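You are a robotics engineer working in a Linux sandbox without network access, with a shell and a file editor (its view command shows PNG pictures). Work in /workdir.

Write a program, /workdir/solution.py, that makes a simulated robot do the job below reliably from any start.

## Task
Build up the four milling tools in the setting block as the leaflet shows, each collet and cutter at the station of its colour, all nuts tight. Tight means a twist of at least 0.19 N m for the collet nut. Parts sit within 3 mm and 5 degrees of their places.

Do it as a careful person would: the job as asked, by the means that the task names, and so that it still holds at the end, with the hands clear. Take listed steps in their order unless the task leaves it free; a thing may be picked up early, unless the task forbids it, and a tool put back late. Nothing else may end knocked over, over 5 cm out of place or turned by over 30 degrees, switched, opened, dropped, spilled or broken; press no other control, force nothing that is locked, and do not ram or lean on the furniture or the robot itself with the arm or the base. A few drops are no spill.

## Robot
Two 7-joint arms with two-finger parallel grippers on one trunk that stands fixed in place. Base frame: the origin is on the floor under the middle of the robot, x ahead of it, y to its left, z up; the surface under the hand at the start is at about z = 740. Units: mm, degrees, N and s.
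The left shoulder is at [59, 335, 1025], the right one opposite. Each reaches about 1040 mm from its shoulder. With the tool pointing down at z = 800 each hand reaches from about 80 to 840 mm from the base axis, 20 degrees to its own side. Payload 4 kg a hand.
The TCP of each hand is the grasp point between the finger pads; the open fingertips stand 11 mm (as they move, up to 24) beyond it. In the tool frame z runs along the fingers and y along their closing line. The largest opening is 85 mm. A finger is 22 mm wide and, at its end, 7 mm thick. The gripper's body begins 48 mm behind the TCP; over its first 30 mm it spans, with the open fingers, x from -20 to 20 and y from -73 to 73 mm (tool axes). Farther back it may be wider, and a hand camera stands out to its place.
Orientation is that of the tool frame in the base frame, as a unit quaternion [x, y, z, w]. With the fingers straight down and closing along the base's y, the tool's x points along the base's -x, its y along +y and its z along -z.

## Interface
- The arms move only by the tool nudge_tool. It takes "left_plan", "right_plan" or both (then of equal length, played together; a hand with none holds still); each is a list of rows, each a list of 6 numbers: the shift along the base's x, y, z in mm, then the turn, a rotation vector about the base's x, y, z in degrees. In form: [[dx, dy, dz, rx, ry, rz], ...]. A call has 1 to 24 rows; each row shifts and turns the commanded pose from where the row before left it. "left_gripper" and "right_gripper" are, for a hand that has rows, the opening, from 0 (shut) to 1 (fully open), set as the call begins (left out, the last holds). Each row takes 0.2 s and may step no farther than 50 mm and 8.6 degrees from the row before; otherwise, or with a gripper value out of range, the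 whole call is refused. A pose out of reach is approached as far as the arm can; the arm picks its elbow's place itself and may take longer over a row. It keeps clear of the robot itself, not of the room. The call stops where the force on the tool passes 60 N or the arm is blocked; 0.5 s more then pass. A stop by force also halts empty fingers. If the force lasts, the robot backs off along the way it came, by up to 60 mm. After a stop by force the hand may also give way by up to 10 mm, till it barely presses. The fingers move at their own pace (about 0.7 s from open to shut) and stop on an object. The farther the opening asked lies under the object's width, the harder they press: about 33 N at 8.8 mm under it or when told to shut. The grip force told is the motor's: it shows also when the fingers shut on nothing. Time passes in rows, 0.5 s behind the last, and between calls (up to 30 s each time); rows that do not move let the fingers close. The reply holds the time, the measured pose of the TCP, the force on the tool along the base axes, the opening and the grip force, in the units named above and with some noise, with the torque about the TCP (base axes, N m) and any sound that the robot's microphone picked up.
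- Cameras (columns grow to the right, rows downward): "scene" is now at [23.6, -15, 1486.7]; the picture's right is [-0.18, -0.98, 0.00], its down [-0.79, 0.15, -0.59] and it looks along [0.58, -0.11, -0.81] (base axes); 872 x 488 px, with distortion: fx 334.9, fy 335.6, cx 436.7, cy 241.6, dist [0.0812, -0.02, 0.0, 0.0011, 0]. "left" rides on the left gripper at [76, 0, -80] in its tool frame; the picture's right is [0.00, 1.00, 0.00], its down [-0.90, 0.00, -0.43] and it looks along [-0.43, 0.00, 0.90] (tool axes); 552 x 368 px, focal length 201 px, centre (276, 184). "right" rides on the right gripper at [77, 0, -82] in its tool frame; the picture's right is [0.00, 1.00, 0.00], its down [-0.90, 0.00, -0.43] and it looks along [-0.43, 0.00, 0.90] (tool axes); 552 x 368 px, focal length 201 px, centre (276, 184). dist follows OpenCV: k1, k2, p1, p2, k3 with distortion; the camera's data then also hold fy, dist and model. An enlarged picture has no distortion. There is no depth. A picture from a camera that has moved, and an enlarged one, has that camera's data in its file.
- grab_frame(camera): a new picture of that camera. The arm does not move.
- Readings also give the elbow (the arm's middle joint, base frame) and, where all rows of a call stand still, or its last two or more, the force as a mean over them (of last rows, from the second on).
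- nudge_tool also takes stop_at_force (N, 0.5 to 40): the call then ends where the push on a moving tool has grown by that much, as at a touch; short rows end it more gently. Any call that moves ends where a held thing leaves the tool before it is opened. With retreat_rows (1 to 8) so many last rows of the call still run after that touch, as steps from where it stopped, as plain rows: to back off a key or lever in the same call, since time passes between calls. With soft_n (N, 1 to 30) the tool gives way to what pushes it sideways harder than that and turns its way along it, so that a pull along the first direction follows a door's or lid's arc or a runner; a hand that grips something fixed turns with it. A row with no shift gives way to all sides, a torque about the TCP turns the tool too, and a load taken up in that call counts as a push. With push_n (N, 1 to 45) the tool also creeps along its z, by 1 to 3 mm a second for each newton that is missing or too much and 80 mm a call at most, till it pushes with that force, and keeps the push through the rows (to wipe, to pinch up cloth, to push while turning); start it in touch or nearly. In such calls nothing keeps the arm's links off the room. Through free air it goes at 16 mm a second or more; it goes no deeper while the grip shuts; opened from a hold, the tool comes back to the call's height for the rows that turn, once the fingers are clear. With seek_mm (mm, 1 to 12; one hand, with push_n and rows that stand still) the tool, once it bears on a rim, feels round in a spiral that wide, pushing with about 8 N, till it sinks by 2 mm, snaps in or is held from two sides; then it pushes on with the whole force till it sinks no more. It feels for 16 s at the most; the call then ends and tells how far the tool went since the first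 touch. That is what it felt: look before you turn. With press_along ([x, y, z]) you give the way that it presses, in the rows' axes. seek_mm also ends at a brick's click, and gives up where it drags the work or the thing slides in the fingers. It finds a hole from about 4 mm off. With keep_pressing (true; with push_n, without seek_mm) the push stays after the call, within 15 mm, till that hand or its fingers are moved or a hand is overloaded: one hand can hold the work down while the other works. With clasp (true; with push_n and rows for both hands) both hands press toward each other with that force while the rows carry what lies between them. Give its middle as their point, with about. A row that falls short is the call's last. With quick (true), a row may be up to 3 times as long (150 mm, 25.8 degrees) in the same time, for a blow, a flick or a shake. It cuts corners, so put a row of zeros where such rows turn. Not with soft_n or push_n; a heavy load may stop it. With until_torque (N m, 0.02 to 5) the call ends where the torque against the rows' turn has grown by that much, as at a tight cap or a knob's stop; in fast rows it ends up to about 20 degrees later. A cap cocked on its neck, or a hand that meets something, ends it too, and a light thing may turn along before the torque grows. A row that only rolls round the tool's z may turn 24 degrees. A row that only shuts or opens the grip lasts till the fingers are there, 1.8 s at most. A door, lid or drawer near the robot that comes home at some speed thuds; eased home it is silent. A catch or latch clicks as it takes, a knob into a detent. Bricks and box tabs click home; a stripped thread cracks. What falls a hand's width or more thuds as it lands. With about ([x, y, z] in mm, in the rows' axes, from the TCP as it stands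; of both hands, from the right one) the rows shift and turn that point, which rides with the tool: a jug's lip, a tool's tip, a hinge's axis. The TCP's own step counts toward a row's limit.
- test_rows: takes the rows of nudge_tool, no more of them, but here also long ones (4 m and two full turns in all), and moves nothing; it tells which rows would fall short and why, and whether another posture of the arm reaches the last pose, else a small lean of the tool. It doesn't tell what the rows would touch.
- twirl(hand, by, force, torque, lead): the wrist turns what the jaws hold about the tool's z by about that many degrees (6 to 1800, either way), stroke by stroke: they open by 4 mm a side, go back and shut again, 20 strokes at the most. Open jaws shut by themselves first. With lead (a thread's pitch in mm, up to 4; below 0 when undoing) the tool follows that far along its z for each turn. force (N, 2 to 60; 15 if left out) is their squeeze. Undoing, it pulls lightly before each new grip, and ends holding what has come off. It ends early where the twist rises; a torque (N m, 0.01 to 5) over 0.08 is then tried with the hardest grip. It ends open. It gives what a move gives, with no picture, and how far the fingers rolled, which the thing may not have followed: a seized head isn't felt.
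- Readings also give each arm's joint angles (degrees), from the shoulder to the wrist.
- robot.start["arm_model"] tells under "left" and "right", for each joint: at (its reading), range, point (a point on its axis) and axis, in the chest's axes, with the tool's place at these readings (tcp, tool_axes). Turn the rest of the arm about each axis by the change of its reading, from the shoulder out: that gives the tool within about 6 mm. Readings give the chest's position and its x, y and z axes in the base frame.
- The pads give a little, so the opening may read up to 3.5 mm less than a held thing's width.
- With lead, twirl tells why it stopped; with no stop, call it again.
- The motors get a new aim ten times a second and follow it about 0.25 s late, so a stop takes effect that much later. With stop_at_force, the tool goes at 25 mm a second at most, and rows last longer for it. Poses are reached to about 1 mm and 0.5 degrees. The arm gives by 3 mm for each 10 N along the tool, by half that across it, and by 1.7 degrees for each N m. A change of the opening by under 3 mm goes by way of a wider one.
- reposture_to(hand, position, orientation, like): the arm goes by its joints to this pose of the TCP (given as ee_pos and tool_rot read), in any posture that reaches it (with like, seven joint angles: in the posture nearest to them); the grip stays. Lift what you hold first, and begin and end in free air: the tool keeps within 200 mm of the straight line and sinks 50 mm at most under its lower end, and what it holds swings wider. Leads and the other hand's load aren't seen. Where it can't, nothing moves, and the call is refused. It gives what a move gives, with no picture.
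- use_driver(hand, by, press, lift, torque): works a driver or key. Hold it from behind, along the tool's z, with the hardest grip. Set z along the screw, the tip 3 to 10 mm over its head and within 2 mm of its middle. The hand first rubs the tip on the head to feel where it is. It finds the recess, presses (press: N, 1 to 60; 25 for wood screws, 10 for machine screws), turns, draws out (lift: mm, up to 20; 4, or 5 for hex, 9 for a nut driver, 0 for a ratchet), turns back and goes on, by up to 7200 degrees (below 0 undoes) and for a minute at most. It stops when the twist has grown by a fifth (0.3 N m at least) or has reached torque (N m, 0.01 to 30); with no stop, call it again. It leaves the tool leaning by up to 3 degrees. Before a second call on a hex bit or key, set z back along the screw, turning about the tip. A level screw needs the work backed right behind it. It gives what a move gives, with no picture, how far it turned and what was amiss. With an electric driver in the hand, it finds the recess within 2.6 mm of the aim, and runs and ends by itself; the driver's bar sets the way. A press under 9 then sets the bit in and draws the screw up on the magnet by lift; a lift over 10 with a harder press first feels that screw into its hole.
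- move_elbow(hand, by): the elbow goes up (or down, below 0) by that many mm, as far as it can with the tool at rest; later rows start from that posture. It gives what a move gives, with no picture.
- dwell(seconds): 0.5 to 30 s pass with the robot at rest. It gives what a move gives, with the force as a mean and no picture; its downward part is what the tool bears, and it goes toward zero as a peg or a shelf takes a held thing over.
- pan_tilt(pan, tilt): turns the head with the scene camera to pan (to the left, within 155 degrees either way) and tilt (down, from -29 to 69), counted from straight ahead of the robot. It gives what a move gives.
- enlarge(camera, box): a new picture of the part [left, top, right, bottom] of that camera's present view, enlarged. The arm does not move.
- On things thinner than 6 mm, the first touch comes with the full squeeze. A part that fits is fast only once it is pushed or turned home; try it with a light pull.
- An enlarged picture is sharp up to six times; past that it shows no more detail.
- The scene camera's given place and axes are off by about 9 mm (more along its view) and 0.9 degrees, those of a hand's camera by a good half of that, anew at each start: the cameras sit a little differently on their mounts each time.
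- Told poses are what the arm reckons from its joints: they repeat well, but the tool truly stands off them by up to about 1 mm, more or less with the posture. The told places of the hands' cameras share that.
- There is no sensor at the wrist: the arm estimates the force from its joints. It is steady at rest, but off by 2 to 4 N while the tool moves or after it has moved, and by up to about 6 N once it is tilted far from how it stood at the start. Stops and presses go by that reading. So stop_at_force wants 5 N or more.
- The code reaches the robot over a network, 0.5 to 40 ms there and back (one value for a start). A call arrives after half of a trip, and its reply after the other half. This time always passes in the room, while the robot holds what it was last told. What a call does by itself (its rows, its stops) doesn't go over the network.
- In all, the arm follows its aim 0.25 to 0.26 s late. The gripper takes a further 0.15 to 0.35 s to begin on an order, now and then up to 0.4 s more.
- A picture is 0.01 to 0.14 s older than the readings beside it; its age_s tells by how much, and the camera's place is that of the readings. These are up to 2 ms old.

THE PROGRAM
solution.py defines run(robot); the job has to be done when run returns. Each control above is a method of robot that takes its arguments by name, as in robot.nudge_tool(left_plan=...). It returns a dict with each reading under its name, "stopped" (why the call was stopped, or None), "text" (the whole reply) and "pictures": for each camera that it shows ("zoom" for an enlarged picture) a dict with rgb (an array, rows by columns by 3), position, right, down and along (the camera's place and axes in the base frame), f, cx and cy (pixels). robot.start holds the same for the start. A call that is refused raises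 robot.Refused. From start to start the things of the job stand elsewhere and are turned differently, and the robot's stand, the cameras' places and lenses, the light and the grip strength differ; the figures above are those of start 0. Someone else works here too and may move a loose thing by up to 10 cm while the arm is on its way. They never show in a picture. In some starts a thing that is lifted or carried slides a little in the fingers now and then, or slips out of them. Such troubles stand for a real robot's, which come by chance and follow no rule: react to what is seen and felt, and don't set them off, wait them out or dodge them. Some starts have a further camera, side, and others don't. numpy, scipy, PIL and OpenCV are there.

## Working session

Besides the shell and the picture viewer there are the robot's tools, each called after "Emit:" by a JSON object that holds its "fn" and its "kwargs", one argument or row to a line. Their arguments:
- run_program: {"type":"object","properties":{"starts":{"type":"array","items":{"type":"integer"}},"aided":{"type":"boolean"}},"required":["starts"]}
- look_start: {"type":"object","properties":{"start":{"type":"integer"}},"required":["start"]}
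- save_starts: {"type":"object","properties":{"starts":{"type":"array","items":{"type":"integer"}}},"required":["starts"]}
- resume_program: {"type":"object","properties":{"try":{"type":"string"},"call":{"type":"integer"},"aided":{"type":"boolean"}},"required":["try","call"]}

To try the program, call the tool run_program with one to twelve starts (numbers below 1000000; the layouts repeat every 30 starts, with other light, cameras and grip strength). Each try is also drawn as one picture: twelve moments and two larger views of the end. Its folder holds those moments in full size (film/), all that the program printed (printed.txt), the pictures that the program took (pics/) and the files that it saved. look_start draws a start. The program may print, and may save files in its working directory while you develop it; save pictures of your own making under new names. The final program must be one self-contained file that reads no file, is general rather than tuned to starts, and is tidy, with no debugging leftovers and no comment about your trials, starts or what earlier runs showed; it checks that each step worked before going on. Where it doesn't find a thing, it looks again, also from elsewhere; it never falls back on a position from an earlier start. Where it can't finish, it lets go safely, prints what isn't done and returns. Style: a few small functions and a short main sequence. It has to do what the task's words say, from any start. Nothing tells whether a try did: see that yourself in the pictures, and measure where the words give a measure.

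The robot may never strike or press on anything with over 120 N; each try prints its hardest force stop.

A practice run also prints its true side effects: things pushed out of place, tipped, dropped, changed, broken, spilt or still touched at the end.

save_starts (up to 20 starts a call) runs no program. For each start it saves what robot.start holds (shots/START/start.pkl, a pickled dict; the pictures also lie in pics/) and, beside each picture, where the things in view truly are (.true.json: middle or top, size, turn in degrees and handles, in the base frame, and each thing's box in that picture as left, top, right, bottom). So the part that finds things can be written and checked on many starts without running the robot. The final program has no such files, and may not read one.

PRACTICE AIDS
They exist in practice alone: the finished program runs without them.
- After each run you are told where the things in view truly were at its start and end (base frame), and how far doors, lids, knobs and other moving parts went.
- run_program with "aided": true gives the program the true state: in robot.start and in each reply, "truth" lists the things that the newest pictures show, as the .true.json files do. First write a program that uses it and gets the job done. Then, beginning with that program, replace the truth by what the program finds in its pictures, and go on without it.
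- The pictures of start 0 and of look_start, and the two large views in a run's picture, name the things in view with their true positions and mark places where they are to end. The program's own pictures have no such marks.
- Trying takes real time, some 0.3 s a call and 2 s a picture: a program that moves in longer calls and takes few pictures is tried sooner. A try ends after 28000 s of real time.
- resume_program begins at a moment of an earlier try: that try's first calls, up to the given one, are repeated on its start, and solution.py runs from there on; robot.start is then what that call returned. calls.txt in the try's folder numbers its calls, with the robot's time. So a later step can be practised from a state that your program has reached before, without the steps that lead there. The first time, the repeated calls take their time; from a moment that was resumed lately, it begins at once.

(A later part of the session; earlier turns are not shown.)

```bash
cd /workdir && cat p1_vision.py
```

```text
"""Builds up four milling tools in the setting block: holders, collets, cutters, then nuts.

Each hand camera is calibrated on its own finger pads. Parts are found, and measured on the bench,
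in the fingers and in the block, by fitting their edges to the pictures. Units: mm, degrees, N.
"""
from dataclasses import dataclass, field, replace
from functools import lru_cache
from operator import itemgetter

import cv2
import numpy as np
from scipy import ndimage
from scipy.spatial.transform import Rotation

BENCH = 740.0
AREA, CELL = np.array([[180, 1060], [-920, 680]]), 4           # the part of the bench that is mapped, and its cells
SIZES = {"red": 8, "blue": 10, "green": 12, "yellow": 14}      # the stations, from left to right
HUES = {"red": (0, 0.3), "yellow": (50, 0.3), "green": (135, 0.12), "blue": (222, 0.3)}     # and least brightness
UP = np.array([0.0, 0.0, 1.0])


class Trouble(Exception):
    """A step did not work out."""


class Lost(Trouble):
    """A part is not where it was thought to be."""


# ---------------------------------------------------------------- geometry

def turn(vector):
    return Rotation.from_rotvec(vector, degrees=True).as_matrix()


def turn_z(angle):
    return turn([0, 0, angle])


def rotvec(axes):
    return Rotation.from_matrix(axes).as_rotvec(degrees=True)


def wrap(angle, period=360):
    return (angle + period / 2) % period - period / 2


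def upright(axes):
    return turn_z(heading(axes[:, 0]))


def heading(vector):
    return np.degrees(np.arctan2(vector[..., 1], vector[..., 0]))


def apart(a, b):
    return np.linalg.norm(a[..., :2] - b[..., :2], axis=-1)


def span(half, step):
    return np.arange(-int(half / step), int(half / step) + 1) * step


def grid(*axes):
    return np.stack(np.meshgrid(*axes, indexing="ij"), -1).reshape(-1, len(axes)).astype(float)


def line(a, b, count):
    """Edge samples, one to a row: a point and the edge's direction there."""
    a, b = np.array(a, float), np.array(b, float)
    points = a + (np.arange(count)[:, None] + 0.5) / count * (b - a)
    return np.c_[points, np.tile((b - a) / np.linalg.norm(b - a), (count, 1))]


@lru_cache(None)
def ring(radius, z, flat=np.inf):
    a = np.linspace(0, 2 * np.pi, int(20 + 1.6 * radius), endpoint=False)
    x, y = radius * np.cos(a), radius * np.sin(a)
    edge = np.c_[x, np.clip(y, -flat, flat), z + 0 * a, -np.sin(a), np.cos(a), 0 * a]
    edge[abs(y) > flat, 3:] = [1, 0, 0]
    return edge


def rectangle(x0, x1, half, z):
    corners = [x0, -half, z], [x1, -half, z], [x1, half, z], [x0, half, z]
    return np.vstack([line(corners[i - 1], corners[i], 7) for i in range(4)])


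def moved(edge, place, axes=np.eye(3)):
    return np.c_[edge[:, :3] @ axes.T + place, edge[:, 3:] @ axes.T]


# ---------------------------------------------------------------- the things of the job

@dataclass
class Shape:
    """A turned part, with z running from its foot along its axis."""
    profile: list           # (radius, z) of the outside, from foot to top
    rings: list             # (radius, z) of the circular edges; then the distance of their flats, if they have any
    paint: list             # (radius, z) of circles that have the part's colour
    holds: tuple            # z at which the fingers take it: as it stands; to right it; others, to shift it as it lies
    floor: float            # lowest z that the fingertips may come to as it stands
    bore: float = 0.0
    blind: float = 0.0      # z at which the bore begins
    flat: float = np.inf
    side_rings: list = ()   # further circular edges, which show when it has fallen
    groove: list = ()       # dark circles by which it is known when it lies

    @property
    def height(self):
        return self.profile[-1][1]

    @property
    def width(self):
        return 2 * self.radius(self.holds[0])

    def radius(self, z):
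        r, at = np.array(self.profile).T
        return np.interp(z, at, r, left=-1, right=-1)

    def inside(self, q):
        rho = np.hypot(q[..., 0], q[..., 1])
        bored = (rho < self.bore + 0.2) & (q[..., 2] > self.blind)
        return (rho < self.radius(q[..., 2]) - 0.2) & (abs(q[..., 1]) < self.flat - 0.2) & ~bored

    def skin(self):
        """Samples all over the outside."""
        circles = [(self.radius(z), z, self.flat) for z in np.arange(0, self.height, 1.5)]
        return np.vstack([ring(*circle) for circle in circles + self.rings])

    def outline(self, eye, fallen):
        """The circles, and the flanks as seen from the eye."""
        edges = [ring(*circle) for circle in [*self.rings, *self.side_rings * fallen]]
        for (r0, z0), (r1, z1) in zip(self.profile, self.profile[1:]):
            cosine = (r0 + (eye[2] - z0) * (r1 - r0) / (z1 - z0)) / np.hypot(*eye[:2])
            if z1 - z0 > 5 and abs(cosine) < 0.9 and r0 < self.flat:
                for a in np.arctan2(eye[1], eye[0]) + np.arccos(cosine) * np.array([-1, 1]):
                    c, s = np.cos(a), np.sin(a)
                    edges.append(line([r0 * c, r0 * s, z0], [r1 * c, r1 * s, z1], int((z1 - z0) / 2.5)))
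        return np.vstack(edges)


class BlockShape:
    """The setting block, from the middle of its top; the labels lie toward -x."""
    stations = {colour: np.array([0, 114.0 - 76 * i, 0]) for i, colour in enumerate(SIZES)}
    label = np.array([-48.5, 0, -29.75])
    height, holds, paint = 39.0, (0,), [(23, 0)]

    def inside(self, q):
        return (abs(q[..., 0]) < 34) & (abs(q[..., 1]) < 150) & (q[..., 2] < -3)

    def outline(self, eye, fallen):
        """The holes, labels and keys, and the sides of the top."""
        station = [ring(20.7, 0), ring(19.2, -1.8), rectangle(-59.15, -37.85, 30.15, self.label[2])]
        station += [rectangle(24.75 * side, 32.75 * side, 10.5, 8.5) for side in (1, -1)]
        return np.vstack([moved(np.vstack(station), place) for place in self.stations.values()]
                         + [line([35.1 * side, -143, 0], [35.1 * side, 143, 0], 48) for side in (1, -1)]
                         + [line([-28, 149.2 * side, 0], [28, 149.2 * side, 0], 16) for side in (1, -1)])


BLOCK = BlockShape()
HOLDER = Shape([(17.9, 0), (19.1, 25.4), (26, 25.5), (26, 43.2), (25.3, 44.1), (16, 44.2), (16, 80), (15.2, 81)],
               [(26, 25.5, 22), (26.1, 31.3, 22.1), (26, 37, 22), (25.3, 44.2, 21.3),
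                (16, 44.4), (15.2, 80.8), (13.3, 80.8)],
               paint=[(14.3, 81), (20, 44.3)], holds=(66, 34.5), floor=47, bore=13.3, blind=44, flat=22,
               side_rings=[(17.4, 0), (16, 66.5)], groove=[(26, 34.2, 22)])
NUT = Shape([(19.9, 0), (19.9, 20), (16.1, 26)], [(19.9, 0), (16.1, 26), (9, 26)],
            paint=[(19.9, 14), (18.5, 22.3)], holds=(14, 14), floor=3, bore=9)


def collet(size):
    return Shape([(9.6, 0), (12.4, 24.3), (12.4, 33.3), (10.7, 37)],
                 [(9.6, 0), (12.4, 24.3), (12.4, 33.3), (10.7, 37), (size / 2 + 1.75, 37), (size / 2 + 0.2, 35.6)],
                 paint=[(12.4, 29), (9.8, 37)], holds=(29, 31, 12), floor=21, bore=size / 2 + 1,
                 side_rings=[(size / 2 + 0.2, 0)])


def cutter(size):
    r = size / 2
    return Shape([(r, 0), (r, 79), (r - 2, 84)], [(r, 0), (r, 43.5), (r, 50.5)],
                 paint=[(r, 47), (r, 45), (r, 49)], holds=(70, 70, 42, 14), floor=50, side_rings=[(r / 2, 84)])


@dataclass(eq=False)
class Thing:
    kind: str
    colour: str
    shape: Shape
    place: np.ndarray = None
    axes: np.ndarray = field(default_factory=lambda: np.eye(3))
    sunk: float = -np.inf    # so much of its foot stands hidden in a rack
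    keyed: bool = False     # as a goal: its turn about its axis matters
    hold: int = 0           # which of the shape's holds is used

    @property
    def middle(self):
        return self.point(self.shape.height / 2)

    @property
    def held_spot(self):
        return self.point(self.shape.holds[self.hold])

    @property
    def width(self):
        return 2 * self.shape.radius(self.shape.holds[self.hold])

    @property
    def hull(self):
        return np.vstack([moved(ring(r, z), self.place, self.axes)[:, :3] for r, z in self.shape.profile])

    @property
    def leans(self):
        return bool(abs(self.axes[2, 2]) < 0.99)

    @property
    def lies(self):
        return bool(abs(self.axes[2, 2]) < 0.7)

    @property
    def fallen(self):
        return bool(self.axes[2, 2] < 0.7)

    @property
    def paint(self):
        """The colour by which it is known, and the circles that have it."""
        return ("black", self.shape.groove) if self.lies and self.shape.groove else (self.colour, self.shape.paint)

    def opening(self, yaw):
        """How wide the fingers open for it; wider if they come askew to it as it lies."""
        return self.width + (9 + 0.55 * abs(wrap(yaw - heading(self.axes[:, 2]), 180)) if self.lies else 14)

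    def twist(self, angle):
        """How far to search for its turn about its axis: only a holder's turn shows."""
        return angle if self.kind == "holder" else 0

    def like(self, other):
        return (self.kind, self.colour) == (other.kind, other.colour)

    def rests_like(self, other):
        return np.linalg.norm(self.middle - other.middle) < 8 and self.axes[:, 2] @ other.axes[:, 2] > 0.8

    def clashes(self, other):
        """Whether the two would take up the same room, so that one must have been mistaken for the other."""
        unmistakable = self.colour in SIZES and self.colour != other.colour
        return apart(self.middle, other.middle) < (14 * (not unmistakable) if self.lies or other.lies else 26)

    def point(self, z):
        return self.place + z * self.axes[:, 2]

    def local(self, points):
        return (points - self.place) @ self.axes

    def carried(self, shift, rotation, centre):
        return replace(self, place=centre + shift + rotation @ (self.place - centre), axes=rotation @ self.axes)

    def turned(self, vector, z):
        """Turned by this rotation vector about the point at z on its axis."""
        return self.carried(0, turn(vector), self.point(z))

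    def hides(self, points, eye):
        way = (eye - points) / np.linalg.norm(eye - points, axis=1, keepdims=True)
        path = self.local(points)[:, None] + np.r_[0.6:6:0.9, 7:130:3][:, None] * (way @ self.axes)[:, None]
        return self.shape.inside(path).any(1)

    def in_sight(self, edge, view, others):
        edge = moved(edge[edge[:, 2] >= self.sunk], self.place, self.axes)
        edge = edge[view.shows(edge[:, :3])]
        for thing in {self, *others}:
            edge = edge[~thing.hides(edge[:, :3], view.eye)]
        return edge

    def edges(self, view, others=()):
        hole = [ring(self.shape.width / 2 + 1.5, self.sunk)] if self.sunk > 0 and not self.leans else []
        return self.in_sight(np.vstack([self.shape.outline(self.local(view.eye), self.fallen), *hole]), view, others)

    def painted(self, view, others=(), shifts=np.zeros(3)):
        """The share of its coloured surface that has that colour in the view, were it shifted so."""
        colour, circles = self.paint
        spots = self.in_sight(np.vstack([ring(*circle) for circle in circles]), view, others)
        return view.sample(view.masks()[colour], spots[:, :3] + shifts[..., None, :]).sum(-1) / max(len(spots), 1)


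# ---------------------------------------------------------------- pictures

class View:
    """A picture with its camera's pose, corrected by the mount's error (shift and turn)."""

    def __init__(self, picture, mount, bench_colour, fingers=()):
        self.rgb, self.f = picture["rgb"], picture["f"]
        self.centre = np.array([picture["cx"], picture["cy"]]) - 0.5
        axes = Rotation.from_matrix(np.array([picture[k] for k in ("right", "down", "along")]).T).as_matrix()
        self.eye = np.array(picture["position"]) + axes @ mount[:3]
        self.axes = axes @ turn(mount[3:])
        self.bench_colour = np.float32(bench_colour)
        self.clear = np.pad(np.ones(np.subtract(self.rgb.shape[:2], 6), np.uint8), 3)
        for corners in fingers:
            cv2.fillConvexPoly(self.clear, cv2.convexHull(np.int32(self.pixel(corners))), 0)

    def pixel(self, points):
        q = (points - self.eye) @ self.axes
        return self.centre + self.f * q[..., :2] / np.maximum(q[..., 2:], 1)

    def on_level(self, pixels, z):
        """Where these pixels lie at this height, if that is over the mapped part of the bench."""
        rays = np.c_[(pixels - self.centre) / self.f, np.ones(len(pixels))] @ self.axes.T
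        points = self.eye + rays * (z - self.eye[2]) / np.minimum(rays[:, 2:], -0.01)
        return points[((points[:, :2] > AREA[:, 0]) & (points[:, :2] < AREA[:, 1])).all(1)]

    def scale(self, points):
        """Pixels per mm at the middle of these points."""
        return self.f / max((np.atleast_2d(points)[:, :3].mean(0) - self.eye) @ self.axes[:, 2], 30)

    def shows(self, points):
        return self.sample(self.clear, points) > 0

    def sample(self, image, points):
        """The image's values at these points' pixels; zero outside the picture."""
        at = np.rint(self.pixel(points)).astype(int)
        inside = ((at >= 0) & (at < image.shape[1::-1])).all(-1)
        at[~inside] = 0
        values = image[at[..., 1], at[..., 0]]
        values[~inside] = 0
        return values

    @lru_cache(8)
    def masks(self):
        """The pixels of each colour, judged against the bench's."""
        balanced = cv2.GaussianBlur(np.float32(self.rgb), (0, 0), 0.7) / self.bench_colour
        hue, saturation, value = cv2.split(cv2.cvtColor(balanced, cv2.COLOR_RGB2HSV))
        bench = ndimage.binary_opening((saturation < 0.08) & (value > 0.55) & (value < 1.3), np.ones((4, 4)))
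        masks = {"bench": bench, "steel": ~bench & (saturation < 0.35) & (value > 0.6), "black": value < 0.65}
        for name, (middle, darkest) in HUES.items():
            masks[name] = (abs(wrap(hue - middle)) < 25) & (saturation > 0.33) & (value > darkest)
        return {name: mask & (self.clear > 0) for name, mask in masks.items()}

    @lru_cache(8)
    def smoothed(self, blur):
        return cv2.GaussianBlur(16 * np.sqrt(np.float32(self.rgb)), (0, 0), blur)

    @lru_cache(12)
    def directions(self, blur):
        """Edge normals as complex numbers of twice their angle; near length 1 where the edge is clear."""
        x, y = (cv2.Sobel(self.smoothed(blur), -1, *order) * (blur / 8) for order in ((1, 0), (0, 1)))
        xx, yy, xy = (np.einsum("ijk,ijk->ij", a, b) for a, b in ((x, x), (y, y), (x, y)))
        return (xx - yy + 2j * xy) / (xx + yy + 12)

    def normals(self, edge):
        along = self.pixel(edge[:, :3] + 0.05 * edge[:, 3:]) - self.pixel(edge[:, :3])
        return along[:, ::-1] * [1, -1] / (np.linalg.norm(along, axis=1, keepdims=True) + 1e-9)

    def agreement(self, edge, shifts, blur):
        """For each shift and sample, how well one of the picture's edges runs along it: 1 at best."""
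        if not len(edge):
            return np.zeros((len(shifts), 0))
        image = self.directions(round(max(1.0, blur * self.scale(edge)) * 2) / 2)
        normal = np.complex64(self.normals(edge) @ [1, -1j])
        return np.vstack([(self.sample(image, edge[:, :3] + some[:, None]) * normal ** 2).real
                          for some in np.array_split(shifts, len(shifts) // 1000 + 1)])

    def nearest_edges(self, edge, reach):
        """Across each sample, the picture's edge within reach (mm): its pixel, normal and whether it is there."""
        reach = max(2, round(reach * self.scale(edge)))
        steps = span(reach + 1, 0.5)
        start, normal = self.pixel(edge[:, :3]), self.normals(edge)
        path = (start[:, None] + steps[:, None] * normal[:, None]).astype(np.float32)
        strip = cv2.remap(self.smoothed(0.9), path, None, cv2.INTER_CUBIC, borderMode=cv2.BORDER_REPLICATE)
        slope = np.linalg.norm(strip[:, 2:] - strip[:, :-2], axis=2)
        before, here, after = slope[:, :-2], slope[:, 1:-1], slope[:, 2:]
        peaks = np.sqrt(here) * (here >= before) * (here >= after) * np.exp(-(steps[2:-2] / reach) ** 2)
        best = np.arange(len(edge)), peaks.argmax(1)
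        bend = np.minimum(before - 2 * here + after, -1e-6)[best]
        offset = steps[2:-2][best[1]] + np.clip((before - after)[best] / bend / 4, -0.5, 0.5)
        there = (peaks[best] > 0) & (here[best] > 3.5) & self.shows(edge[:, :3])
        return start + offset[:, None] * normal, normal, there


def best_shifts(sights, reach, step, frame, bonus=lambda shifts: 0):
    """The shifts along the frame's axes at which the edges lie best, the best first. sights pairs views with edges."""
    spans = [span(half, step) for half in reach]
    shifts = grid(*spans) @ frame.T
    each = np.hstack([view.agreement(edge, shifts, step / 2) for view, edge in sights])
    scores = each.sum(1) / (each.shape[1] + 1) + bonus(shifts)
    peaks = scores == ndimage.maximum_filter(scores.reshape([len(steps) for steps in spans]), 3).ravel()
    return list(shifts[peaks][np.argsort(-scores[peaks])])


def match(sights, blur=0.3):
    """How well the pictures bear out these edges, the worst stretches counting most: 1 at best."""
    each = np.concatenate([view.agreement(edge, np.zeros((1, 3)), blur)[0] for view, edge in sights])
    pieces = np.sort([piece.sum() / (len(piece) + 1) for piece in np.array_split(each, 12)])
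    return np.average(pieces, weights=np.linspace(1, 0.1, 12))


def fit(sights, centre, errors, reaches, frame=np.eye(3)):
    """The shift, and the turn about the centre, that lay the edges on their pictures.

    errors holds the likely size of the shift along the frame's x, y, z and of the turn about them.
    """
    sights = [(view, edge) for view, edge in sights if len(edge)]
    x, unit = np.zeros(6), np.eye(6)

    def motion(x):
        return frame @ (x * errors)[:3], turn(frame @ (x * errors)[3:])

    def shifted(edge, x):
        shift, rotation = motion(x)
        return moved(moved(edge, -centre), centre + shift, rotation)

    def misses(x):
        return np.concatenate([((view.pixel(shifted(edge, x)[:, :3]) - at) * normal).sum(1)[there] / view.scale(edge)
                               for (view, edge), (at, normal, there) in zip(sights, found)])

    for reach in reaches if sights else ():
        found = [view.nearest_edges(shifted(edge, x), reach) for view, edge in sights]
        slopes = (np.array([misses(x + 0.01 * step) for step in unit]) - misses(x)).T / 0.01
        for _ in range(3):
            miss = misses(x)
            weight = 1 / (miss ** 2 + (reach / 3) ** 2) / 3
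            x = x - np.linalg.solve(slopes.T * weight @ slopes + unit, slopes.T * weight @ miss + x)
    return motion(x)


def looks(part, view):
    """Points on the part's outside, in its own frame, and the view's edge directions there."""
    skin = part.in_sight(part.shape.skin(), view, ())[:, :3]
    return part.local(skin), view.sample(view.directions(1), skin)


def recognise(guess, known_looks, view, shifts):
    """The guess at the shift at which its edges, its colour and its known looks fit the view best, after its score."""
    skin, was = known_looks
    now = view.sample(view.directions(1) * view.clear, guess.place + skin @ guess.axes.T + shifts[:, None])
    edge = guess.edges(view)
    scores = ((now @ was.conj()).real / np.sqrt((abs(now) ** 2).sum(1) * (abs(was) ** 2).sum() + 1)
              + view.agreement(edge, shifts, 0.3).sum(1) / (len(edge) + 10) + guess.painted(view, (), shifts) / 4)
    return scores.max(), replace(guess, place=guess.place + shifts[scores.argmax()])


def fingertip(width):
    """How far the fingertips stand beyond the TCP at this opening."""
    return np.interp(width, [30, 45, 60, 72, 85], [23.4, 22.1, 19.2, 15.7, 10.57])


def finger_boxes(width):
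    """The corners of boxes round each finger's pad, back and links, and round the palm, in the tool frame."""
    tip, y = fingertip(width), width / 2
    boxes = [(11, y, y + 7, tip - 38, tip), (9, y + 5, y + 14, tip - 45, tip - 11),
             (15, y + 2, min(73, y + 48), -60, tip - 42), (15, 0, 45, -85, -52)]
    return [grid((-x, x), (side * y0, side * y1), (z0, z1)) for x, y0, y1, z0, z1 in boxes for side in (1, -1)]


def pad_edges():
    """Edges of the two pads of the wide open fingers, in the tool frame."""
    tip, edges = fingertip(85), []
    for side in (1, -1):
        face, inner, outer = side * 42.8, side * 44.37, side * 49.43
        edges += [line([11, y, tip - 4], [11, y, tip - 36], 14) for y in (inner, outer)]
        edges += [line([-11, face, tip - 5], [-11, face, tip - 25], 10),
                  line([11, inner, tip - 37.6], [11, outer, tip - 37.6], 6),
                  line([8.65, inner, tip], [8.65, outer - side, tip], 6),
                  line([7, face, tip], [-7, face, tip], 8)]
    return np.vstack(edges)


def mount_error(views, place, axes):
    """The camera's error on its mount, from an uncorrected view of each wide open finger; and the fit's quality."""
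    pads = moved(pad_edges(), place, axes)
    eye, camera, shift = views[0].eye, views[0].axes, np.zeros(3)

    def sights(edge):
        return list(zip(views, np.split(edge, 2)))

    for reach, step in (((16, 16, 28), 1.2), ((1.6, 1.6, 2.8), 0.35)):
        shift = shift + best_shifts(sights(moved(pads, shift)), reach, step, camera)[0]
    pads = moved(pads, shift)
    more, rotation = fit(sights(pads), eye, [3, 3, 3, 0.4, 0.4, 0.4], (0.6, 0.4, 0.3, 0.2, 0.2))
    quality = match(sights(moved(moved(pads, -eye), eye + more, rotation)), 0.1)
    return np.r_[-(shift + rotation.T @ more) @ camera, rotvec(rotation.T) @ camera], quality


def measure(things, views, reach, errors, others=(), twist=0, frame=np.eye(3)):
    """The things as fitted to the views, moved as one, and the fit's quality.

    They are sought within reach along the frame's axes, and turned by up to twist about the first one's axis.
    Where the views leave it open, they stay near where they were thought to be.
    """
    def sights(group):
        return [(view, np.vstack([thing.edges(view, [*others, *group]) for thing in group])) for view in views]

    def carried(group, shift, rotation=np.eye(3)):
        return [thing.carried(shift, rotation, group[0].held_spot) for thing in group]

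    def paint(group, shifts=np.zeros(3)):
        return group[0].painted(views[0], [*others, *group], shifts) / 4

    def likely(group, reach, step):
        return best_shifts(sights(group), reach, step, frame, lambda shifts: paint(group, shifts))

    def fitted(group):
        group = carried(group, likely(group, np.minimum(reach, 1), 0.5)[0])
        step = twist
        while step > 2:
            half, step = step, max(step / 12, 2)
            turns = {angle: carried(group, 0, turn(angle * group[0].axes[:, 2])) for angle in span(half, step)}
            group = turns[max(turns, key=lambda angle: match(sights(turns[angle]), 0.6) - abs(angle) / twist / 30)]
        for reaches in ((1.2, 0.8), (0.6, 0.5, 0.4)):
            group = carried(group, *fit(sights(group), group[0].held_spot, errors, reaches, frame))
        return group, match(sights(group), 0.5)

    def merit(result):
        group, quality = result
        away = np.linalg.norm(group[0].held_spot - things[0].held_spot)
        return quality + paint(group) - min(away, 4) / 60

    shifts = likely(things, reach, 1.5)
    shifts = [0] + shifts[:4] if max(reach) > 3 else shifts[:1]
    return max((fitted(carried(things, shift)) for shift in shifts), key=merit)
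```

```bash
cd /workdir && cat p2_find.py p3_arm.py
```

```text
# ---------------------------------------------------------------- finding things

def best_first(hits):
    return sorted(hits, key=itemgetter(0), reverse=True)


def bench_spots(step, z):
    return grid(np.arange(*AREA[0], step), np.arange(*AREA[1], step), [z])


def as_map(values, step=CELL):
    return values.reshape(len(np.arange(*AREA[0], step)), -1)


def find_block(views):
    """The block, found by its row of four coloured labels; or None."""
    spots = bench_spots(CELL, BENCH + BLOCK.height + BLOCK.label[2])
    coloured = np.any([view.sample(np.dstack([view.masks()[colour] for colour in SIZES]), spots) for view in views], 0)
    shares = [ndimage.uniform_filter(as_map(1.0 * seen), (20 // CELL, 60 // CELL)) for seen in coloured.T]
    best, block = 2.0, None
    for yaw in span(45, 1.5):
        score = sum(ndimage.shift(share, -(turn_z(yaw) @ station)[:2] / CELL, order=1)
                    for share, station in zip(shares, BLOCK.stations.values()))
        if score.max() > best:
            best = score.max()
            block = Thing("block", "steel", BLOCK, spots[score.argmax()] - turn_z(yaw) @ BLOCK.label, turn_z(yaw))
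    if block:
        views = sorted(views, key=lambda view: -len(block.edges(view)) * view.scale(block.place))[:4]
        for reach in (9, 3):
            [block], quality = measure([block], views, (reach, reach, 0), [3, 3, 0, 0, 0, 1], twist=reach / 2)
        return block if quality > 0.15 else None


@lru_cache(2)
def patches(view, colour, width, spread):
    """The pixels at, and spread around, patches of this colour that are not too large for a part of this width."""
    mask = view.masks()[colour].astype(np.uint8)
    limit = int((1.5 * width + 15) * view.f / (view.eye[2] - BENCH - 40))
    if colour in HUES:
        _, labels, sizes, _ = cv2.connectedComponentsWithStats(mask)
        mask = mask * (sizes[:, 2:4].max(1) < limit)[labels]
    if colour == "black":
        mask = cv2.morphologyEx(mask, cv2.MORPH_TOPHAT, np.ones((limit, limit)))
    return 2 * np.argwhere(cv2.dilate(mask, np.ones((spread, spread)))[::2, ::2])[:, ::-1]


def evidence(view, part, others, blur):
    return match([(view, part.edges(view, others))], blur) * np.sqrt(part.painted(view, others))


def guesses(view, part, block):
    """Scored guesses at where the view shows the part, turned as it is and at its height."""
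    colour, [(radius, z, *_), *_] = part.paint
    mark = z * part.axes[:, 2] + 0.8 * radius * part.lies * UP
    on_head = part.fallen and not part.lies
    pixels = patches(view, colour, part.shape.width * (colour == part.colour), 41 if on_head else 13)
    spots = view.on_level(pixels, part.place[2] + mark[2])
    spots = spots[np.unique(spots // 2 @ [1000, 1, 0], return_index=True)[1]]
    cells = spots // 40 @ [1000, 1, 0]
    for cell in np.unique(cells):
        feet = spots[cells == cell] - mark
        edge = replace(part, place=feet.mean(0)).edges(view)
        scores = view.agreement(edge, feet - feet.mean(0), 1.2).sum(1) / (20 + len(edge))
        guess = replace(part, place=feet[scores.argmax()])
        if scores.max() > 0.1 and (abs(block.local(guess.middle)[:2]) > (62, 165)).any():
            yield evidence(view, guess, [block], 1.2), guess


def sightings(view, rests, block):
    """The best guesses in the view, each fitted and scored. rests holds the part in each way that it may be resting."""
    tried = []
    for score, guess in best_first(hit for rest in rests for hit in guesses(view, rest, block)):
        if score > 0.06 and len(tried) < 5 + len(rests) // 8 and not any(guess.rests_like(other) for other in tried):
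            tried.append(guess)
            swing = 6 * guess.leans
            [guess], _ = measure([guess], [view], (2, 2, 0), [2, 2, 0.5, swing / 2, swing / 2, 3 + swing], [block],
                                 guess.twist(90))
            yield evidence(view, guess, [block], 0.6), guess, view.eye


def search(views, wanted, block):
    """Where the views show the wanted parts, the surest first. A second viewpoint that agrees makes a find surer."""
    hits = best_first(hit for view in views for rests in wanted for hit in sightings(view, rests, block))
    found = []
    for score, part, eye in hits:
        rivals = [other for _, other in found if other.like(part) and other.lies == part.lies]
        if all(apart(part.middle, other.middle) > 20 for other in rivals):
            second = [more for more, other, elsewhere in hits
                      if other.like(part) and other.rests_like(part) and apart(eye, elsewhere) > 50]
            found.append((score + max(second, default=0) / 2, part))
    return best_first(found)


def standing(part):
    """The part at the height at which it would stand: a cutter in its rack, a collet in a rack or not."""
    foot = {"cutter": 4, "collet": 2}.get(part.kind, 0)
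    return replace(part, place=(BENCH + foot) * UP, axes=np.eye(3), sunk=24 if part.kind == "cutter" else -np.inf)


def lying(part):
    """The part in each way that it may come to rest when it falls: on its side, on its head, or askew in its rack."""
    shape, r = part.shape, part.shape.radius(0)
    levels = {"holder": [(23, 0), (17, 18)], "collet": [(r, 6.5)], "cutter": [(r, 0), (r + 28, 0)], "nut": [(r, 0)]}
    part = replace(part, sunk=-np.inf)
    rests = [replace(part, place=(BENCH + height) * UP, axes=turn_z(yaw) @ turn([0, 90 - slope, 0]) @ turn_z(90))
             for height, slope in levels[part.kind] for yaw in range(0, 360, 15)]
    if part.kind != "cutter":
        return rests + [replace(part, place=(BENCH + shape.height) * UP, axes=turn([180, 0, 0]))]
    askew = [turn_z(yaw) @ turn([0, 15, 0]) for yaw in range(0, 360, 30)]
    return rests + [replace(standing(part), place=(BENCH + 19) * UP, axes=axes) for axes in askew]


def variants(find):
    """The find, and ways of resting that look much like it: a long part may lean, and a cutter lie reversed."""
    across, mark = turn_z(heading(find.axes[:, 2]))[:, 1], find.paint[1][0][1]
    if find.sunk > 0:
        return [find.turned(tilt, mark) for tilt in grid(span(14, 7), span(14, 7), [0])]
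    pitches, flips = span(16 * (find.shape.height > 50), 16), (0, 180) if find.kind == "cutter" else (0,)
    return [find.turned(pitch * across, mark).turned((swing + flip) * UP, mark)
            for pitch, swing, flip in grid(pitches, span(8, 4 * len(flips)), flips)] if find.lies else [find]


def clutter_map(views):
    """For each cell of the bench, how high something may stand on it: no view shows bare bench through it."""
    hidden, heights, bare = True, 0.0, [view.masks()["bench"] for view in views]
    for z in range(0, 260, 10):
        spots = bench_spots(CELL, BENCH + z)
        hidden &= ~np.any([view.sample(mask, spots) for view, mask in zip(views, bare)], 0)
        heights = heights + 10 * as_map(hidden)
    taken = ndimage.binary_opening(heights > 0, np.ones((3, 3)))
    inward = CELL * np.maximum(ndimage.distance_transform_edt(taken) - 2, 0)
    return BENCH + taken * np.clip(heights, 25, 25 + 2.5 * inward)


# ---------------------------------------------------------------- the arms
# A pose is [x, y, z, yaw, tilt, bank]. The fingers point down, swung by tilt toward the heading yaw, which is
# also the camera's side. Their closing line is level, unless bank rolls the hand about that heading.

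STILL = [[0.0] * 6]
THREAD, TIGHT = 1.5, 0.35       # the nuts' pitch, and the twist (N m) that they are given
SLIDE = 22.0                    # room for a part that slides down in the fingers
HOME_JOINTS = [-20, 25, 0, 90, 0, 55, 20]


def tool_axes(yaw, tilt, bank=0):
    angles = np.stack(np.broadcast_arrays(yaw, bank, np.negative(tilt)), -1)
    return Rotation.from_euler("ZXY", angles, degrees=True).as_matrix() * [1, -1, -1]


def raised(poses, by):
    """Moved up by so much; where the hand banks, up as the hand sees it."""
    down = tool_axes(poses[..., 3], 0, poses[..., 5])[..., 2]
    return poses - by * np.concatenate([down, 0 * down], -1)


def viewpoint(x, y, yaw, tilt):
    return np.array([x, y, min(1000, 1020 - 1.3 * tilt), yaw, tilt, 0])


def lean(axis, yaw):
    """The tilt at which a hand with this yaw would point straight down the axis."""
    yaw = np.radians(yaw)
    return np.degrees(np.arctan2(-axis[0] * np.cos(yaw) - axis[1] * np.sin(yaw), axis[2]))


class Arm:
    def __init__(self, robot, name):
        self.robot, self.name, self.side = robot, name, 1 if name == "left" else -1
        self.shoulder = np.array([59.0, 335 * self.side, 1025])
        self.home = viewpoint(450, 600 * self.side, 0, 15)
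        self.reading = robot.start
        self.lag = np.zeros(3)  # how far the hand has fallen short of its commanded place
        self.mount, self.bench_colour = np.zeros(6), np.ones(3)
        self.load = None        # the part in the fingers, in the tool frame
        self.first_load = self.load_looks = None        # how that part sat, and how it looked, when it was gripped
        self.lens = View(robot.start["pictures"][name], self.mount, self.bench_colour)
        self.lens.eye, self.lens.axes = (self.lens.eye - self.place) @ self.axes, self.axes.T @ self.lens.axes

    def read(self, what):
        return np.array(self.reading[f"{self.name}_{what}"], float)

    @property
    def place(self):
        return self.read("ee_pos")

    @property
    def axes(self):
        return Rotation.from_quat(self.read("tool_rot")).as_matrix()

    @property
    def width(self):
        return float(self.read("grip_width"))

    @property
    def pose(self):
        yaw, bank, tilt = Rotation.from_matrix(self.axes * [1, -1, -1]).as_euler("ZXY", degrees=True) * [1, 1, -1]
        roughly = heading(self.place - self.shoulder) - self.side * (self.read("joint angles")[6] + 20) * (tilt < 60)
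        return np.r_[self.place, roughly + wrap(yaw - roughly), tilt, round(bank, -1)]

    @property
    def wound_up(self):
        """Whether the arm has drifted into a posture that leaves its joints little room."""
        joints = self.read("joint angles")
        return joints[1] < 0 or abs(joints[[0, 2, 4]]).max() > 90

    def strain(self, poses):
        """How awkward these poses are for the arm; about 10 at its limits."""
        way = tool_axes(*poses[:, 3:].T)[:, :, 2]
        wrist = poses[:, :3] - 310 * way - self.shoulder
        reach = np.linalg.norm(wrist, axis=1)
        inward = -(way * wrist)[:, :2].sum(1) / np.hypot(*wrist[:, :2].T)
        roll = poses[:, 3] - heading(wrist) + 20 * self.side
        return ((np.maximum(reach - 660, 0) / 30) ** 3 + (np.maximum(330 - reach, 0) / 30) ** 3
                + (np.maximum(200 - wrist[:, 0], 0) / 60) ** 2 + (np.maximum(inward, 0) / 0.2) ** 3
                + (roll / 200) ** 2 + (roll / 125) ** 8)

    # -- moving

    def use(self, control, **arguments):
        """Calls one of the robot's controls and keeps its readings. Tells why it stopped early, if it did."""
        try:
            self.reading = control(**arguments)
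        except self.robot.Refused as refusal:
            raise Trouble(f"the {self.name} arm refused a move ({refusal})")
        return self.reading["stopped"] or ("out of reach" if "out of reach" in self.reading["text"] else None)

    def nudge(self, rows, opening=None, **options):
        if opening is not None:
            options[self.name + "_gripper"] = float(np.clip(opening / 85, 0, 1))
        aim = self.place + self.lag + np.sum(rows, 0)[:3]
        for first in range(0, len(rows), 24):
            options[self.name + "_plan"] = np.array(rows[first:first + 24], float).tolist()
            stopped = self.use(self.robot.nudge_tool, **options)
            if stopped:
                break
        short = np.linalg.norm(aim - self.place) > 8 and not stopped and "push_n" not in options
        self.lag = (aim - self.place) * short
        if self.load and self.width < self.load.width / 2:
            lost, self.load = self.load, None
            raise Trouble(f"the {lost.kind} slipped out of the fingers")
        return stopped

    def rows_to(self, poses, step=42.0, swing=7.0):
        rows, place, axes = [], self.place + self.lag, self.axes
        start = np.r_[place, self.pose[3:]]
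        for end in poses:
            count = int(max(np.linalg.norm((end - start)[:3]) / step, np.linalg.norm((end - start)[3:]) / swing)) + 1
            for pose in np.linspace(start, end, count + 1)[1:]:
                rows.append(np.r_[pose[:3] - place, rotvec(tool_axes(*pose[3:]) @ axes.T)])
                place, axes = pose[:3], tool_axes(*pose[3:])
            rows, start = rows + STILL, end
        return rows

    def reaches(self, poses):
        rows = np.array(self.rows_to(poses, 400, 60))
        verdict = self.robot.test_rows(**{self.name + "_plan": rows[rows.any(1)].tolist()})
        return f"{self.name} hand would fall short" not in verdict

    def move(self, *poses, opening=None):
        stopped = self.nudge(self.rows_to(poses), opening)
        if self.lag.any():
            stopped, self.lag = self.nudge(STILL * 8), np.zeros(3)
        if stopped or np.linalg.norm(self.place - poses[-1][:3]) > 12:
            raise Trouble(f"the {self.name} arm did not get to its place ({stopped})")

    def settle(self, target, within, point=np.zeros(3)):
        """Corrects the small misses of the arm, until this point of the tool frame is over the target."""
        for _ in range(4):
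            miss = target - self.place - self.axes @ point
            if np.hypot(*miss[:2]) < within and abs(miss[2]) < 1.5:
                break
            self.nudge([np.r_[0.7 * miss, 0, 0, 0]])

    def lower(self, by, step=4.0, force=9):
        """Goes down gently; tells whether something was touched on the way."""
        count = int(max(by, 0) / step) + 1
        return bool(self.nudge([raised(self.pose, -by / count) - self.pose] * count, stop_at_force=force))

    def grip(self, opening):
        self.nudge(STILL, opening)

    def let_go(self):
        self.load = None
        self.grip(self.width + 12)

    def give_up_load(self):
        """Lowers whatever the hand still holds until it rests on something, and lets go."""
        if self.load:
            drop, self.load = self.held.hull[:, 2].min() - BENCH + SLIDE, None
            self.lower(drop)
            self.let_go()
            self.nudge([[0, 0, 30, 0, 0, 0]] * 2)

    def screw(self):
        """Turns what is between the fingers clockwise. Tells how many turns it made, and whether it became tight."""
        turns = 0
        for _ in range(5):
            stopped = self.use(self.robot.twirl, hand=self.name, by=1800, lead=THREAD, torque=TIGHT)
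            turns += float(self.reading["fingers rolled"]) / 360
            if stopped:
                break
        return turns, "torque" in (stopped or "")

    def unwind(self, pose):
        """Goes to the pose by the joints, in the arm's usual posture."""
        orientation = Rotation.from_matrix(tool_axes(*pose[3:])).as_quat().tolist()
        try:
            self.use(self.robot.reposture_to, hand=self.name, position=pose[:3].tolist(), orientation=orientation,
                     like=HOME_JOINTS)
            self.lag = np.zeros(3)
        except Trouble:
            self.nudge(self.rows_to([pose]))

    # -- the part in the fingers

    def take_on(self, part):
        place, axes = (part.place - self.place) @ self.axes, self.axes.T @ part.axes
        self.load = replace(part, place=place, axes=axes, sunk=-np.inf)

    def note_grip(self, part):
        """Notes how the part sits, and how it looks, now that the fingers have centred and squared it."""
        self.take_on(part)
        axis, spot = self.load.axes[:, 2], self.load.held_spot
        normal = np.cross(axis, axis * [1, 0, 1])
        square = turn(np.degrees(abs(np.arcsin(axis[1]))) * normal / (np.linalg.norm(normal) + 1e-9))
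        self.first_load = self.load = self.load.carried(spot * [0, -1, 0], square, spot)
        self.load_looks = looks(replace(self.held, sunk=part.sunk), self.look_at([self.held], 22))

    def in_base(self, load):
        return replace(load, place=self.place + self.axes @ load.place, axes=self.axes @ load.axes)

    @property
    def held(self):
        return self.in_base(self.load)

    def check_load(self):
        """Measures how the part sits in the fingers: it may have slid down or, failing that, swung."""
        first = self.in_base(self.first_load)
        view, frame = self.look_at([first], 22), turn_z(self.pose[3])

        def best(swings, play):
            shifts = grid(span(play, 0.75), span(0.5, 0.5), span(1, 1)) @ frame.T
            guesses = [first.carried(-slide * UP, turn(swing * self.axes[:, 1]), first.held_spot)
                       for swing in swings for slide in range(0, 27, 3)]
            return max((recognise(guess, self.load_looks, view, shifts) for guess in guesses), key=itemgetter(0))

        score, guess = best([0], 0.75)
        if score < 0.8:
            swung_score, swung = best(span(45, 3), 10)
            guess = swung if swung_score > score + 0.3 else guess
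        [seen], quality = measure([guess], [view], (1.5, 0, 1.5), [1, 0.3, 1, 0.3, 1, 4], (), first.twist(8), frame)
        self.take_on(seen if quality > 0.25 else guess)

    def pose_for(self, goal, yaw):
        """The pose, near this yaw, that brings the held part to the goal."""
        axis = self.load.axes[:, 2]
        tilt = wrap(np.degrees(np.arctan2(axis[0], -axis[2])) + lean(goal.axes[:, 2], yaw))
        if goal.keyed:
            yaw += wrap(heading(goal.axes[:, 0]) - heading(tool_axes(yaw, tilt) @ self.load.axes[:, 0]), 180)
        return np.r_[goal.place - tool_axes(yaw, tilt) @ self.load.place, yaw, tilt, 0]

    # -- looking

    def picture(self, box, masked=True):
        picture = self.robot.enlarge(camera=self.name, box=[int(side) for side in box])["pictures"]["zoom"]
        fingers = [corners @ self.axes.T + self.place for corners in finger_boxes(self.width)]
        return View(picture, self.mount, self.bench_colour, fingers if masked else ())

    def close_up(self, points, margin, masked=True):
        """An enlarged view of these points and so many mm around them."""
        local = (points - self.place) @ self.axes
        at, size = self.lens.pixel(local), np.array(self.lens.rgb.shape[1::-1])
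        zoom = ((np.ptp(at, axis=0) + 2 * margin * self.lens.scale(local)) / size).max()
        half = size * np.clip(zoom, 1 / 6, 1) / 2
        middle = np.clip((at.min(0) + at.max(0)) / 2, half, size - half)
        return self.picture([*(middle - half), *(middle + half)], masked)

    def look_at(self, things, margin=10):
        return self.close_up(np.vstack([thing.hull for thing in things]), margin)

    def viewpoints(self, place):
        """Two poses from which the camera sees the bench around this place: from above, and at a slant."""
        distance, way = apart(place, self.shoulder), heading(place - self.shoulder)
        outs = np.clip(distance - np.array([80, 220]), [400, 490], 660)
        tilts = np.clip((distance - outs - 15) / 4.3, 0, 48)
        return [viewpoint(*(self.shoulder + turn_z(way + aside) @ [out, 0, 0])[:2], way, tilt)
                for aside, out, tilt in zip((-7, 7), outs, tilts)]

    def scan(self):
        """A wide view, and enlarged views of its part that the fingers leave free."""
        size = np.tile(self.lens.rgb.shape[1::-1], 2)
        wide = self.picture(size * [0, 0, 1, 1])
        spots = grid(span(220, 8) + 540, span(500, 8) - 130, [BENCH])
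        colours = wide.sample(wide.rgb, spots[wide.shows(spots)])
        wide.bench_colour = self.bench_colour = np.float32(np.median(colours, axis=0))
        return wide, [self.picture(size * [u, v, u + 0.42, v + 0.42]) for u in (0.12, 0.46) for v in (0.02, 0.24)]

    def calibrate(self):
        """Finds how the camera sits on its mount, from the pads of the open fingers."""
        for x in (550, 620, 480):
            self.move(np.array([x, 300 * self.side, 1000, 0, 25, 0]), opening=85)
            pads = moved(pad_edges(), self.place, self.axes)[:, :3]
            views = [self.close_up(pad, 9, masked=False) for pad in np.split(pads, 2)]
            mount, quality = mount_error(views, self.place, self.axes)
            if quality > 0.15:
                self.mount = mount
                self.lens.eye = self.lens.eye + self.lens.axes @ mount[:3]
                self.lens.axes = self.lens.axes @ turn(mount[3:])
                return
        raise Trouble(f"the {self.name} camera does not show its fingers")
```

```bash
cd /workdir && for f in p1_vision p2_find p3_arm p4_job; do cp $f.py $f.bak; done && cat dbg.py | head -120 && cat hooks2.py && sed -n 1,40p ly.py
```

```text
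# ======== DEV ONLY
import pickle as _pk, time as _tm, sys as _sys, traceback as _tb
np.set_printoptions(precision=1, suppress=True, linewidth=200)
_L = open('log.txt', 'w'); _REC = []; _TRUTH = {}; _ALL = {}; _NOW = [0]; _N = [0]; _T0 = _tm.time()
def _log(*a): print(f'[{_N[0]} {_NOW[0]:.0f}]', *a, file=_L, flush=True)
_NAMES = {'twist drill':('cutter','red'),'end mill':('cutter','blue'),'ball mill':('cutter','green'),'reamer':('cutter','yellow'),'tool holder':('holder','steel'),'collet nut':('nut','black'),**{c+' collet':('collet',c) for c in SIZES}}
class _Proxy:
    def __init__(s, r): s._r = r; s.start = r.start; s.Refused = r.Refused
    def __getattr__(s, name):
        f = getattr(s._r, name)
        def call(**kw):
            _N[0] += 1
            try: o = f(**kw)
            except Exception as e: _log('  !!', name, repr(e)[:300]); raise
            _NOW[0] = o.get('t', _NOW[0])
            if o.get('truth'): _TRUTH['t'] = o['truth']; _ALL.update({(t['name'], tuple(t['centre'])): t for t in o['truth']})
            h = kw.get('hand') or ('left' if 'left_plan' in kw else 'right')
            if name in ('nudge_tool', 'twirl', 'reposture_to'):
                rows = np.array(kw.get(h+'_plan', [[0]*6]))
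                ex = {k: (np.round(v, 2).tolist()) for k, v in kw.items() if k not in (h+'_plan', 'hand', 'like', 'orientation')}
                txt = [l[:160] for l in o['text'].split('\n') if l and not l.startswith(('left_', 'right_', 't:', 'chest', 'head')) and 'joints allow' not in l and 'force on the tool changed' not in l]
                _log('  .', name[:5], h[0], len(rows), rows.sum(0)[:3], ex or '', '->', np.array(o[h+'_ee_pos']), 'F', np.array(o[h+'_ft_force']), 'w', o[h+'_grip_width'], 'J', np.int32(o[h+'_joint angles']), 'STOP' if o['stopped'] else '', txt or '')
            if name == 'test_rows' and any('fall short' in k for k in o): _log('  . test', h[0], o['text'][22:120].replace('\n', ' '))
            return o
        return call
_vi = View.__init__
def _vinit(s, picture, mount, bench_colour, fingers=()):
    _vi(s, picture, mount, bench_colour, fingers); s.args = (dict(picture), np.array(mount), np.array(bench_colour), fingers)
View.__init__ = _vinit
def _cmp(th):
    T = [t for t in _TRUTH.get('t', []) if _NAMES.get(t['name']) == (th.kind, th.colour)]
    if not T: return ''
    t = min(T, key=lambda t: np.linalg.norm(np.array(t['centre']) - th.middle))
    return f"err {th.middle - t['centre']} tilt {np.degrees(np.arccos(np.clip(th.axes[2,2],-1,1))):.1f}/{t.get('tilt')}" + (f" yaw {wrap(heading(th.axes[:,0]) - t['yaw'], 180):.1f}" if th.kind == 'holder' else '')
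def _plain(t): return dict(kind=t.kind, colour=t.colour, place=t.place, axes=t.axes, sunk=t.sunk)
_measure = measure
def measure(things, views, reach, errors, others=(), twist=0, frame=np.eye(3)):
    out, q = _measure(things, views, reach, errors, others, twist, frame)
    who = _sys._getframe(1).f_code.co_name
    if who not in ('sightings', 'find_block'):
        _log(' M', len(_REC), who, things[-1].kind, f'q {q:.2f} p {out[-1].painted(views[0], others) if things[0].kind != "block" else 0:.2f} moved', out[0].place - things[0].place, 'at', out[-1].place, _cmp(out[-1]))
        _REC.append(0); _dump(f'm{len(_REC)-1}', dict(who=who, things=[_plain(t) for t in things], out=[_plain(t) for t in out], q=q, views=[v.args for v in views], reach=reach, errors=errors, others=[_plain(t) for t in others], twist=twist, frame=frame, truth=_TRUTH.get('t')))
    return out, q
_search = search
def search(views, wanted, block):
    o = _search(views, wanted, block)
    for rests in wanted:
        n = 4 if rests[0].kind in ('holder', 'nut') else 1
        _log(' S', rests[0].kind, rests[0].colour, len(rests), ' '.join([f'{s:.2f}@{p.middle[0]:.0f},{p.middle[1]:.0f}' + (f'L{heading(p.axes[:,2]):.0f}' if p.lies else 'U' * int(p.axes[2,2] < 0)) for s, p in o if p.like(rests[0])][:n+2]))
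    return o
def _wrap(cls, name, show):
    f = getattr(cls, name)
    def g(s, *a, **k):
        try: o = f(s, *a, **k)
        except Trouble as e: _log('X', name, e); raise
        show(s, a, o); return o
    setattr(cls, name, g)
def _dump(n, x): _pk.dump(x, open(n + '.pkl', 'wb'))
_wrap(Job, 'identify_missing', lambda s, a, o: (_dump(f's{_N[0]}', [v.args for v in a[0]]), _dump(f't{_N[0]}', list(_TRUTH.get('t', [])))))
_wrap(Job, 'prepare', lambda s, a, o: _log('BLOCK', s.block.place, heading(s.block.axes[:, 0])))
_wrap(Job, 'plan', lambda s, a, o: _log('PLAN', a[0].kind, a[0].colour, o[0].name, o[1], o[2], 'seat' if o[3] is a[1] else f'STAGE hold {o[3].hold} lies {o[3].lies}'))
_wrap(Job, 'sink', lambda s, a, o: _log(' gap', round(o, 1)))
_wrap(Job, 'transfer', lambda s, a, o: _log('DONE' if o else 'notyet', a[0].kind, a[1]))
_wrap(Job, 'tighten', lambda s, a, o: _log('TIGHT', a[0]))
_cl = Arm.check_load; _LK = {}; _SC = []; _lo = looks; _re = recognise
def looks(part, view): _LK['x'] = part, view; return _lo(part, view)
def recognise(*a): o = _re(*a); _SC.append(o[0]); return o
_pr = print
def print(*a, **k):
    if 'file' in k: return _pr(*a, **k)
    if 'trying again' not in str(a[0]): _pr(str(a[0])[:90])
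def _check(s):
    _SC.clear(); _cl(s); part, before = _LK['x']; base = s.in_base(s.first_load)
    _dump(f'g{len(_REC)-1}', dict(part=_plain(part), before=before.args, base=_plain(base), place=s.place, axes=s.axes, yaw=s.pose[3]))
    _log(f' LOAD {max(_SC[:9]):.2f} {max(_SC):.2f} slid', (s.held.held_spot - base.held_spot) @ turn_z(s.pose[3]), 'swung', round(rotvec(s.held.axes @ base.axes.T) @ s.axes[:, 1]))
Arm.check_load = _check
_me = mount_error
def mount_error(*a):
    o = _me(*a); _log('MOUNT', np.round(o[0], 2).tolist(), round(o[1], 2)); return o
_run = run
def run(robot):
    try: _run(_Proxy(robot))
    except BaseException: _log(_tb.format_exc()); print('CRASH')
    _log('END real', round(_tm.time() - _T0), 'cpu', round(_tm.process_time()), 'MB', __import__('resource').getrusage(0).ru_maxrss // 1024)


# ======== DEV ONLY: cutters left askew in the rack; second looks at the stations
_H = {}
_ji = Job.__init__
def _jinit(s, robot):
    _ji(s, robot); r = _H['rng'] = np.random.default_rng(int(abs(sum(robot.start['left_ee_pos']) * 10)))
    _H['a'], _H['b'], _H['c'] = r.permutation(list(SIZES))[:3]; _H['done'] = set(); _log('HOOK', _H['a'], _H['b'])
Job.__init__ = _jinit
_fp = Job.fit_part
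def _fit(s, kind, colour):
    _H['now'] = kind, colour
    _fp(s, kind, colour)
Job.fit_part = _fit
_go = Job.go
def _hgo(s, arm, pose, opening=None, part=None):
    now, r = _H.get('now'), _H['rng']
    if arm.load and now[0] == 'cutter' and now[1] in (_H['a'], _H['b']) and now not in _H['done']:
        _H['done'].add(now); load, arm.load = arm.load, None; w = arm.width
        arm.nudge([[0, 0, r.uniform(14, 17.5) / 2, 0, 0, 0]] * 2)
        v = turn_z(r.uniform(0, 360))[:, 0] * r.uniform(12, 18); _log('HOOK lean', v)
        arm.nudge([np.r_[0, 0, 0, v / 6]] * 6, about=(arm.in_base(load).point(4) - arm.place).tolist(), stop_at_force=8)
        arm.lag = np.zeros(3); arm.grip(w + 25); arm.nudge([[0, 0, 30, 0, 0, 0]] * 2)
        arm.load = load; arm.grip(0)
    _go(s, arm, pose, opening, part)
Job.go = _hgo
exec(open('rv.py').read().split("if __name__")[0])
import re
def run_dir(run): return 'runs/'+run.replace('_','_start')+'/'
def block_of(run):
    bl=[l for l in open(run_dir(run)+'log.txt') if 'BLOCK' in l][0]; n=[float(x) for x in re.findall(r'-?\d+\.?\d*(?:e-?\d+)?',bl.split('BLOCK')[1])]
    return Thing('block','steel',BLOCK,np.array(n[:3]),turn_z(n[3]))
def calls(run): return sorted(int(f.split('/s')[-1][:-4]) for f in glob.glob(run_dir(run)+'s[0-9]*.pkl'))
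def views_of(run,c): return [View(*x) for x in pickle.load(open(run_dir(run)+f's{c}.pkl','rb'))]
def fallen(run,c,name=None):
    T=pickle.load(open(run_dir(run)+f't{c}.pkl','rb')); return [t for t in T if t['name'] in NAMES and t.get('tilt',0)>20 and (name is None or NAMES[t['name']][0]==name)]
def crop(v,p,half=75,size=360):
    u=v.pixel(np.array(p,float)); k=size/2/(half*v.scale(np.array(p,float)))
    M=np.array([[k,0,size/2-k*u[0]],[0,k,size/2-k*u[1]]]); img=np.clip(255*(v.rgb/255.)**0.7,0,255).astype(np.uint8)
    return cv2.warpAffine(img,M,(size,size),flags=cv2.INTER_CUBIC),M
if __name__=='__main__':
    for s in (32,33,35,36,39,40,42,43):
        run=f'015_{s}'; seen=set()
        for c in calls(run):
            for t in fallen(run,c):
                k=(t['name'],tuple(t['centre']))
                if k not in seen: seen.add(k); print(run,c,{a:b for a,b in t.items() if a not in ('box','handles')})
```

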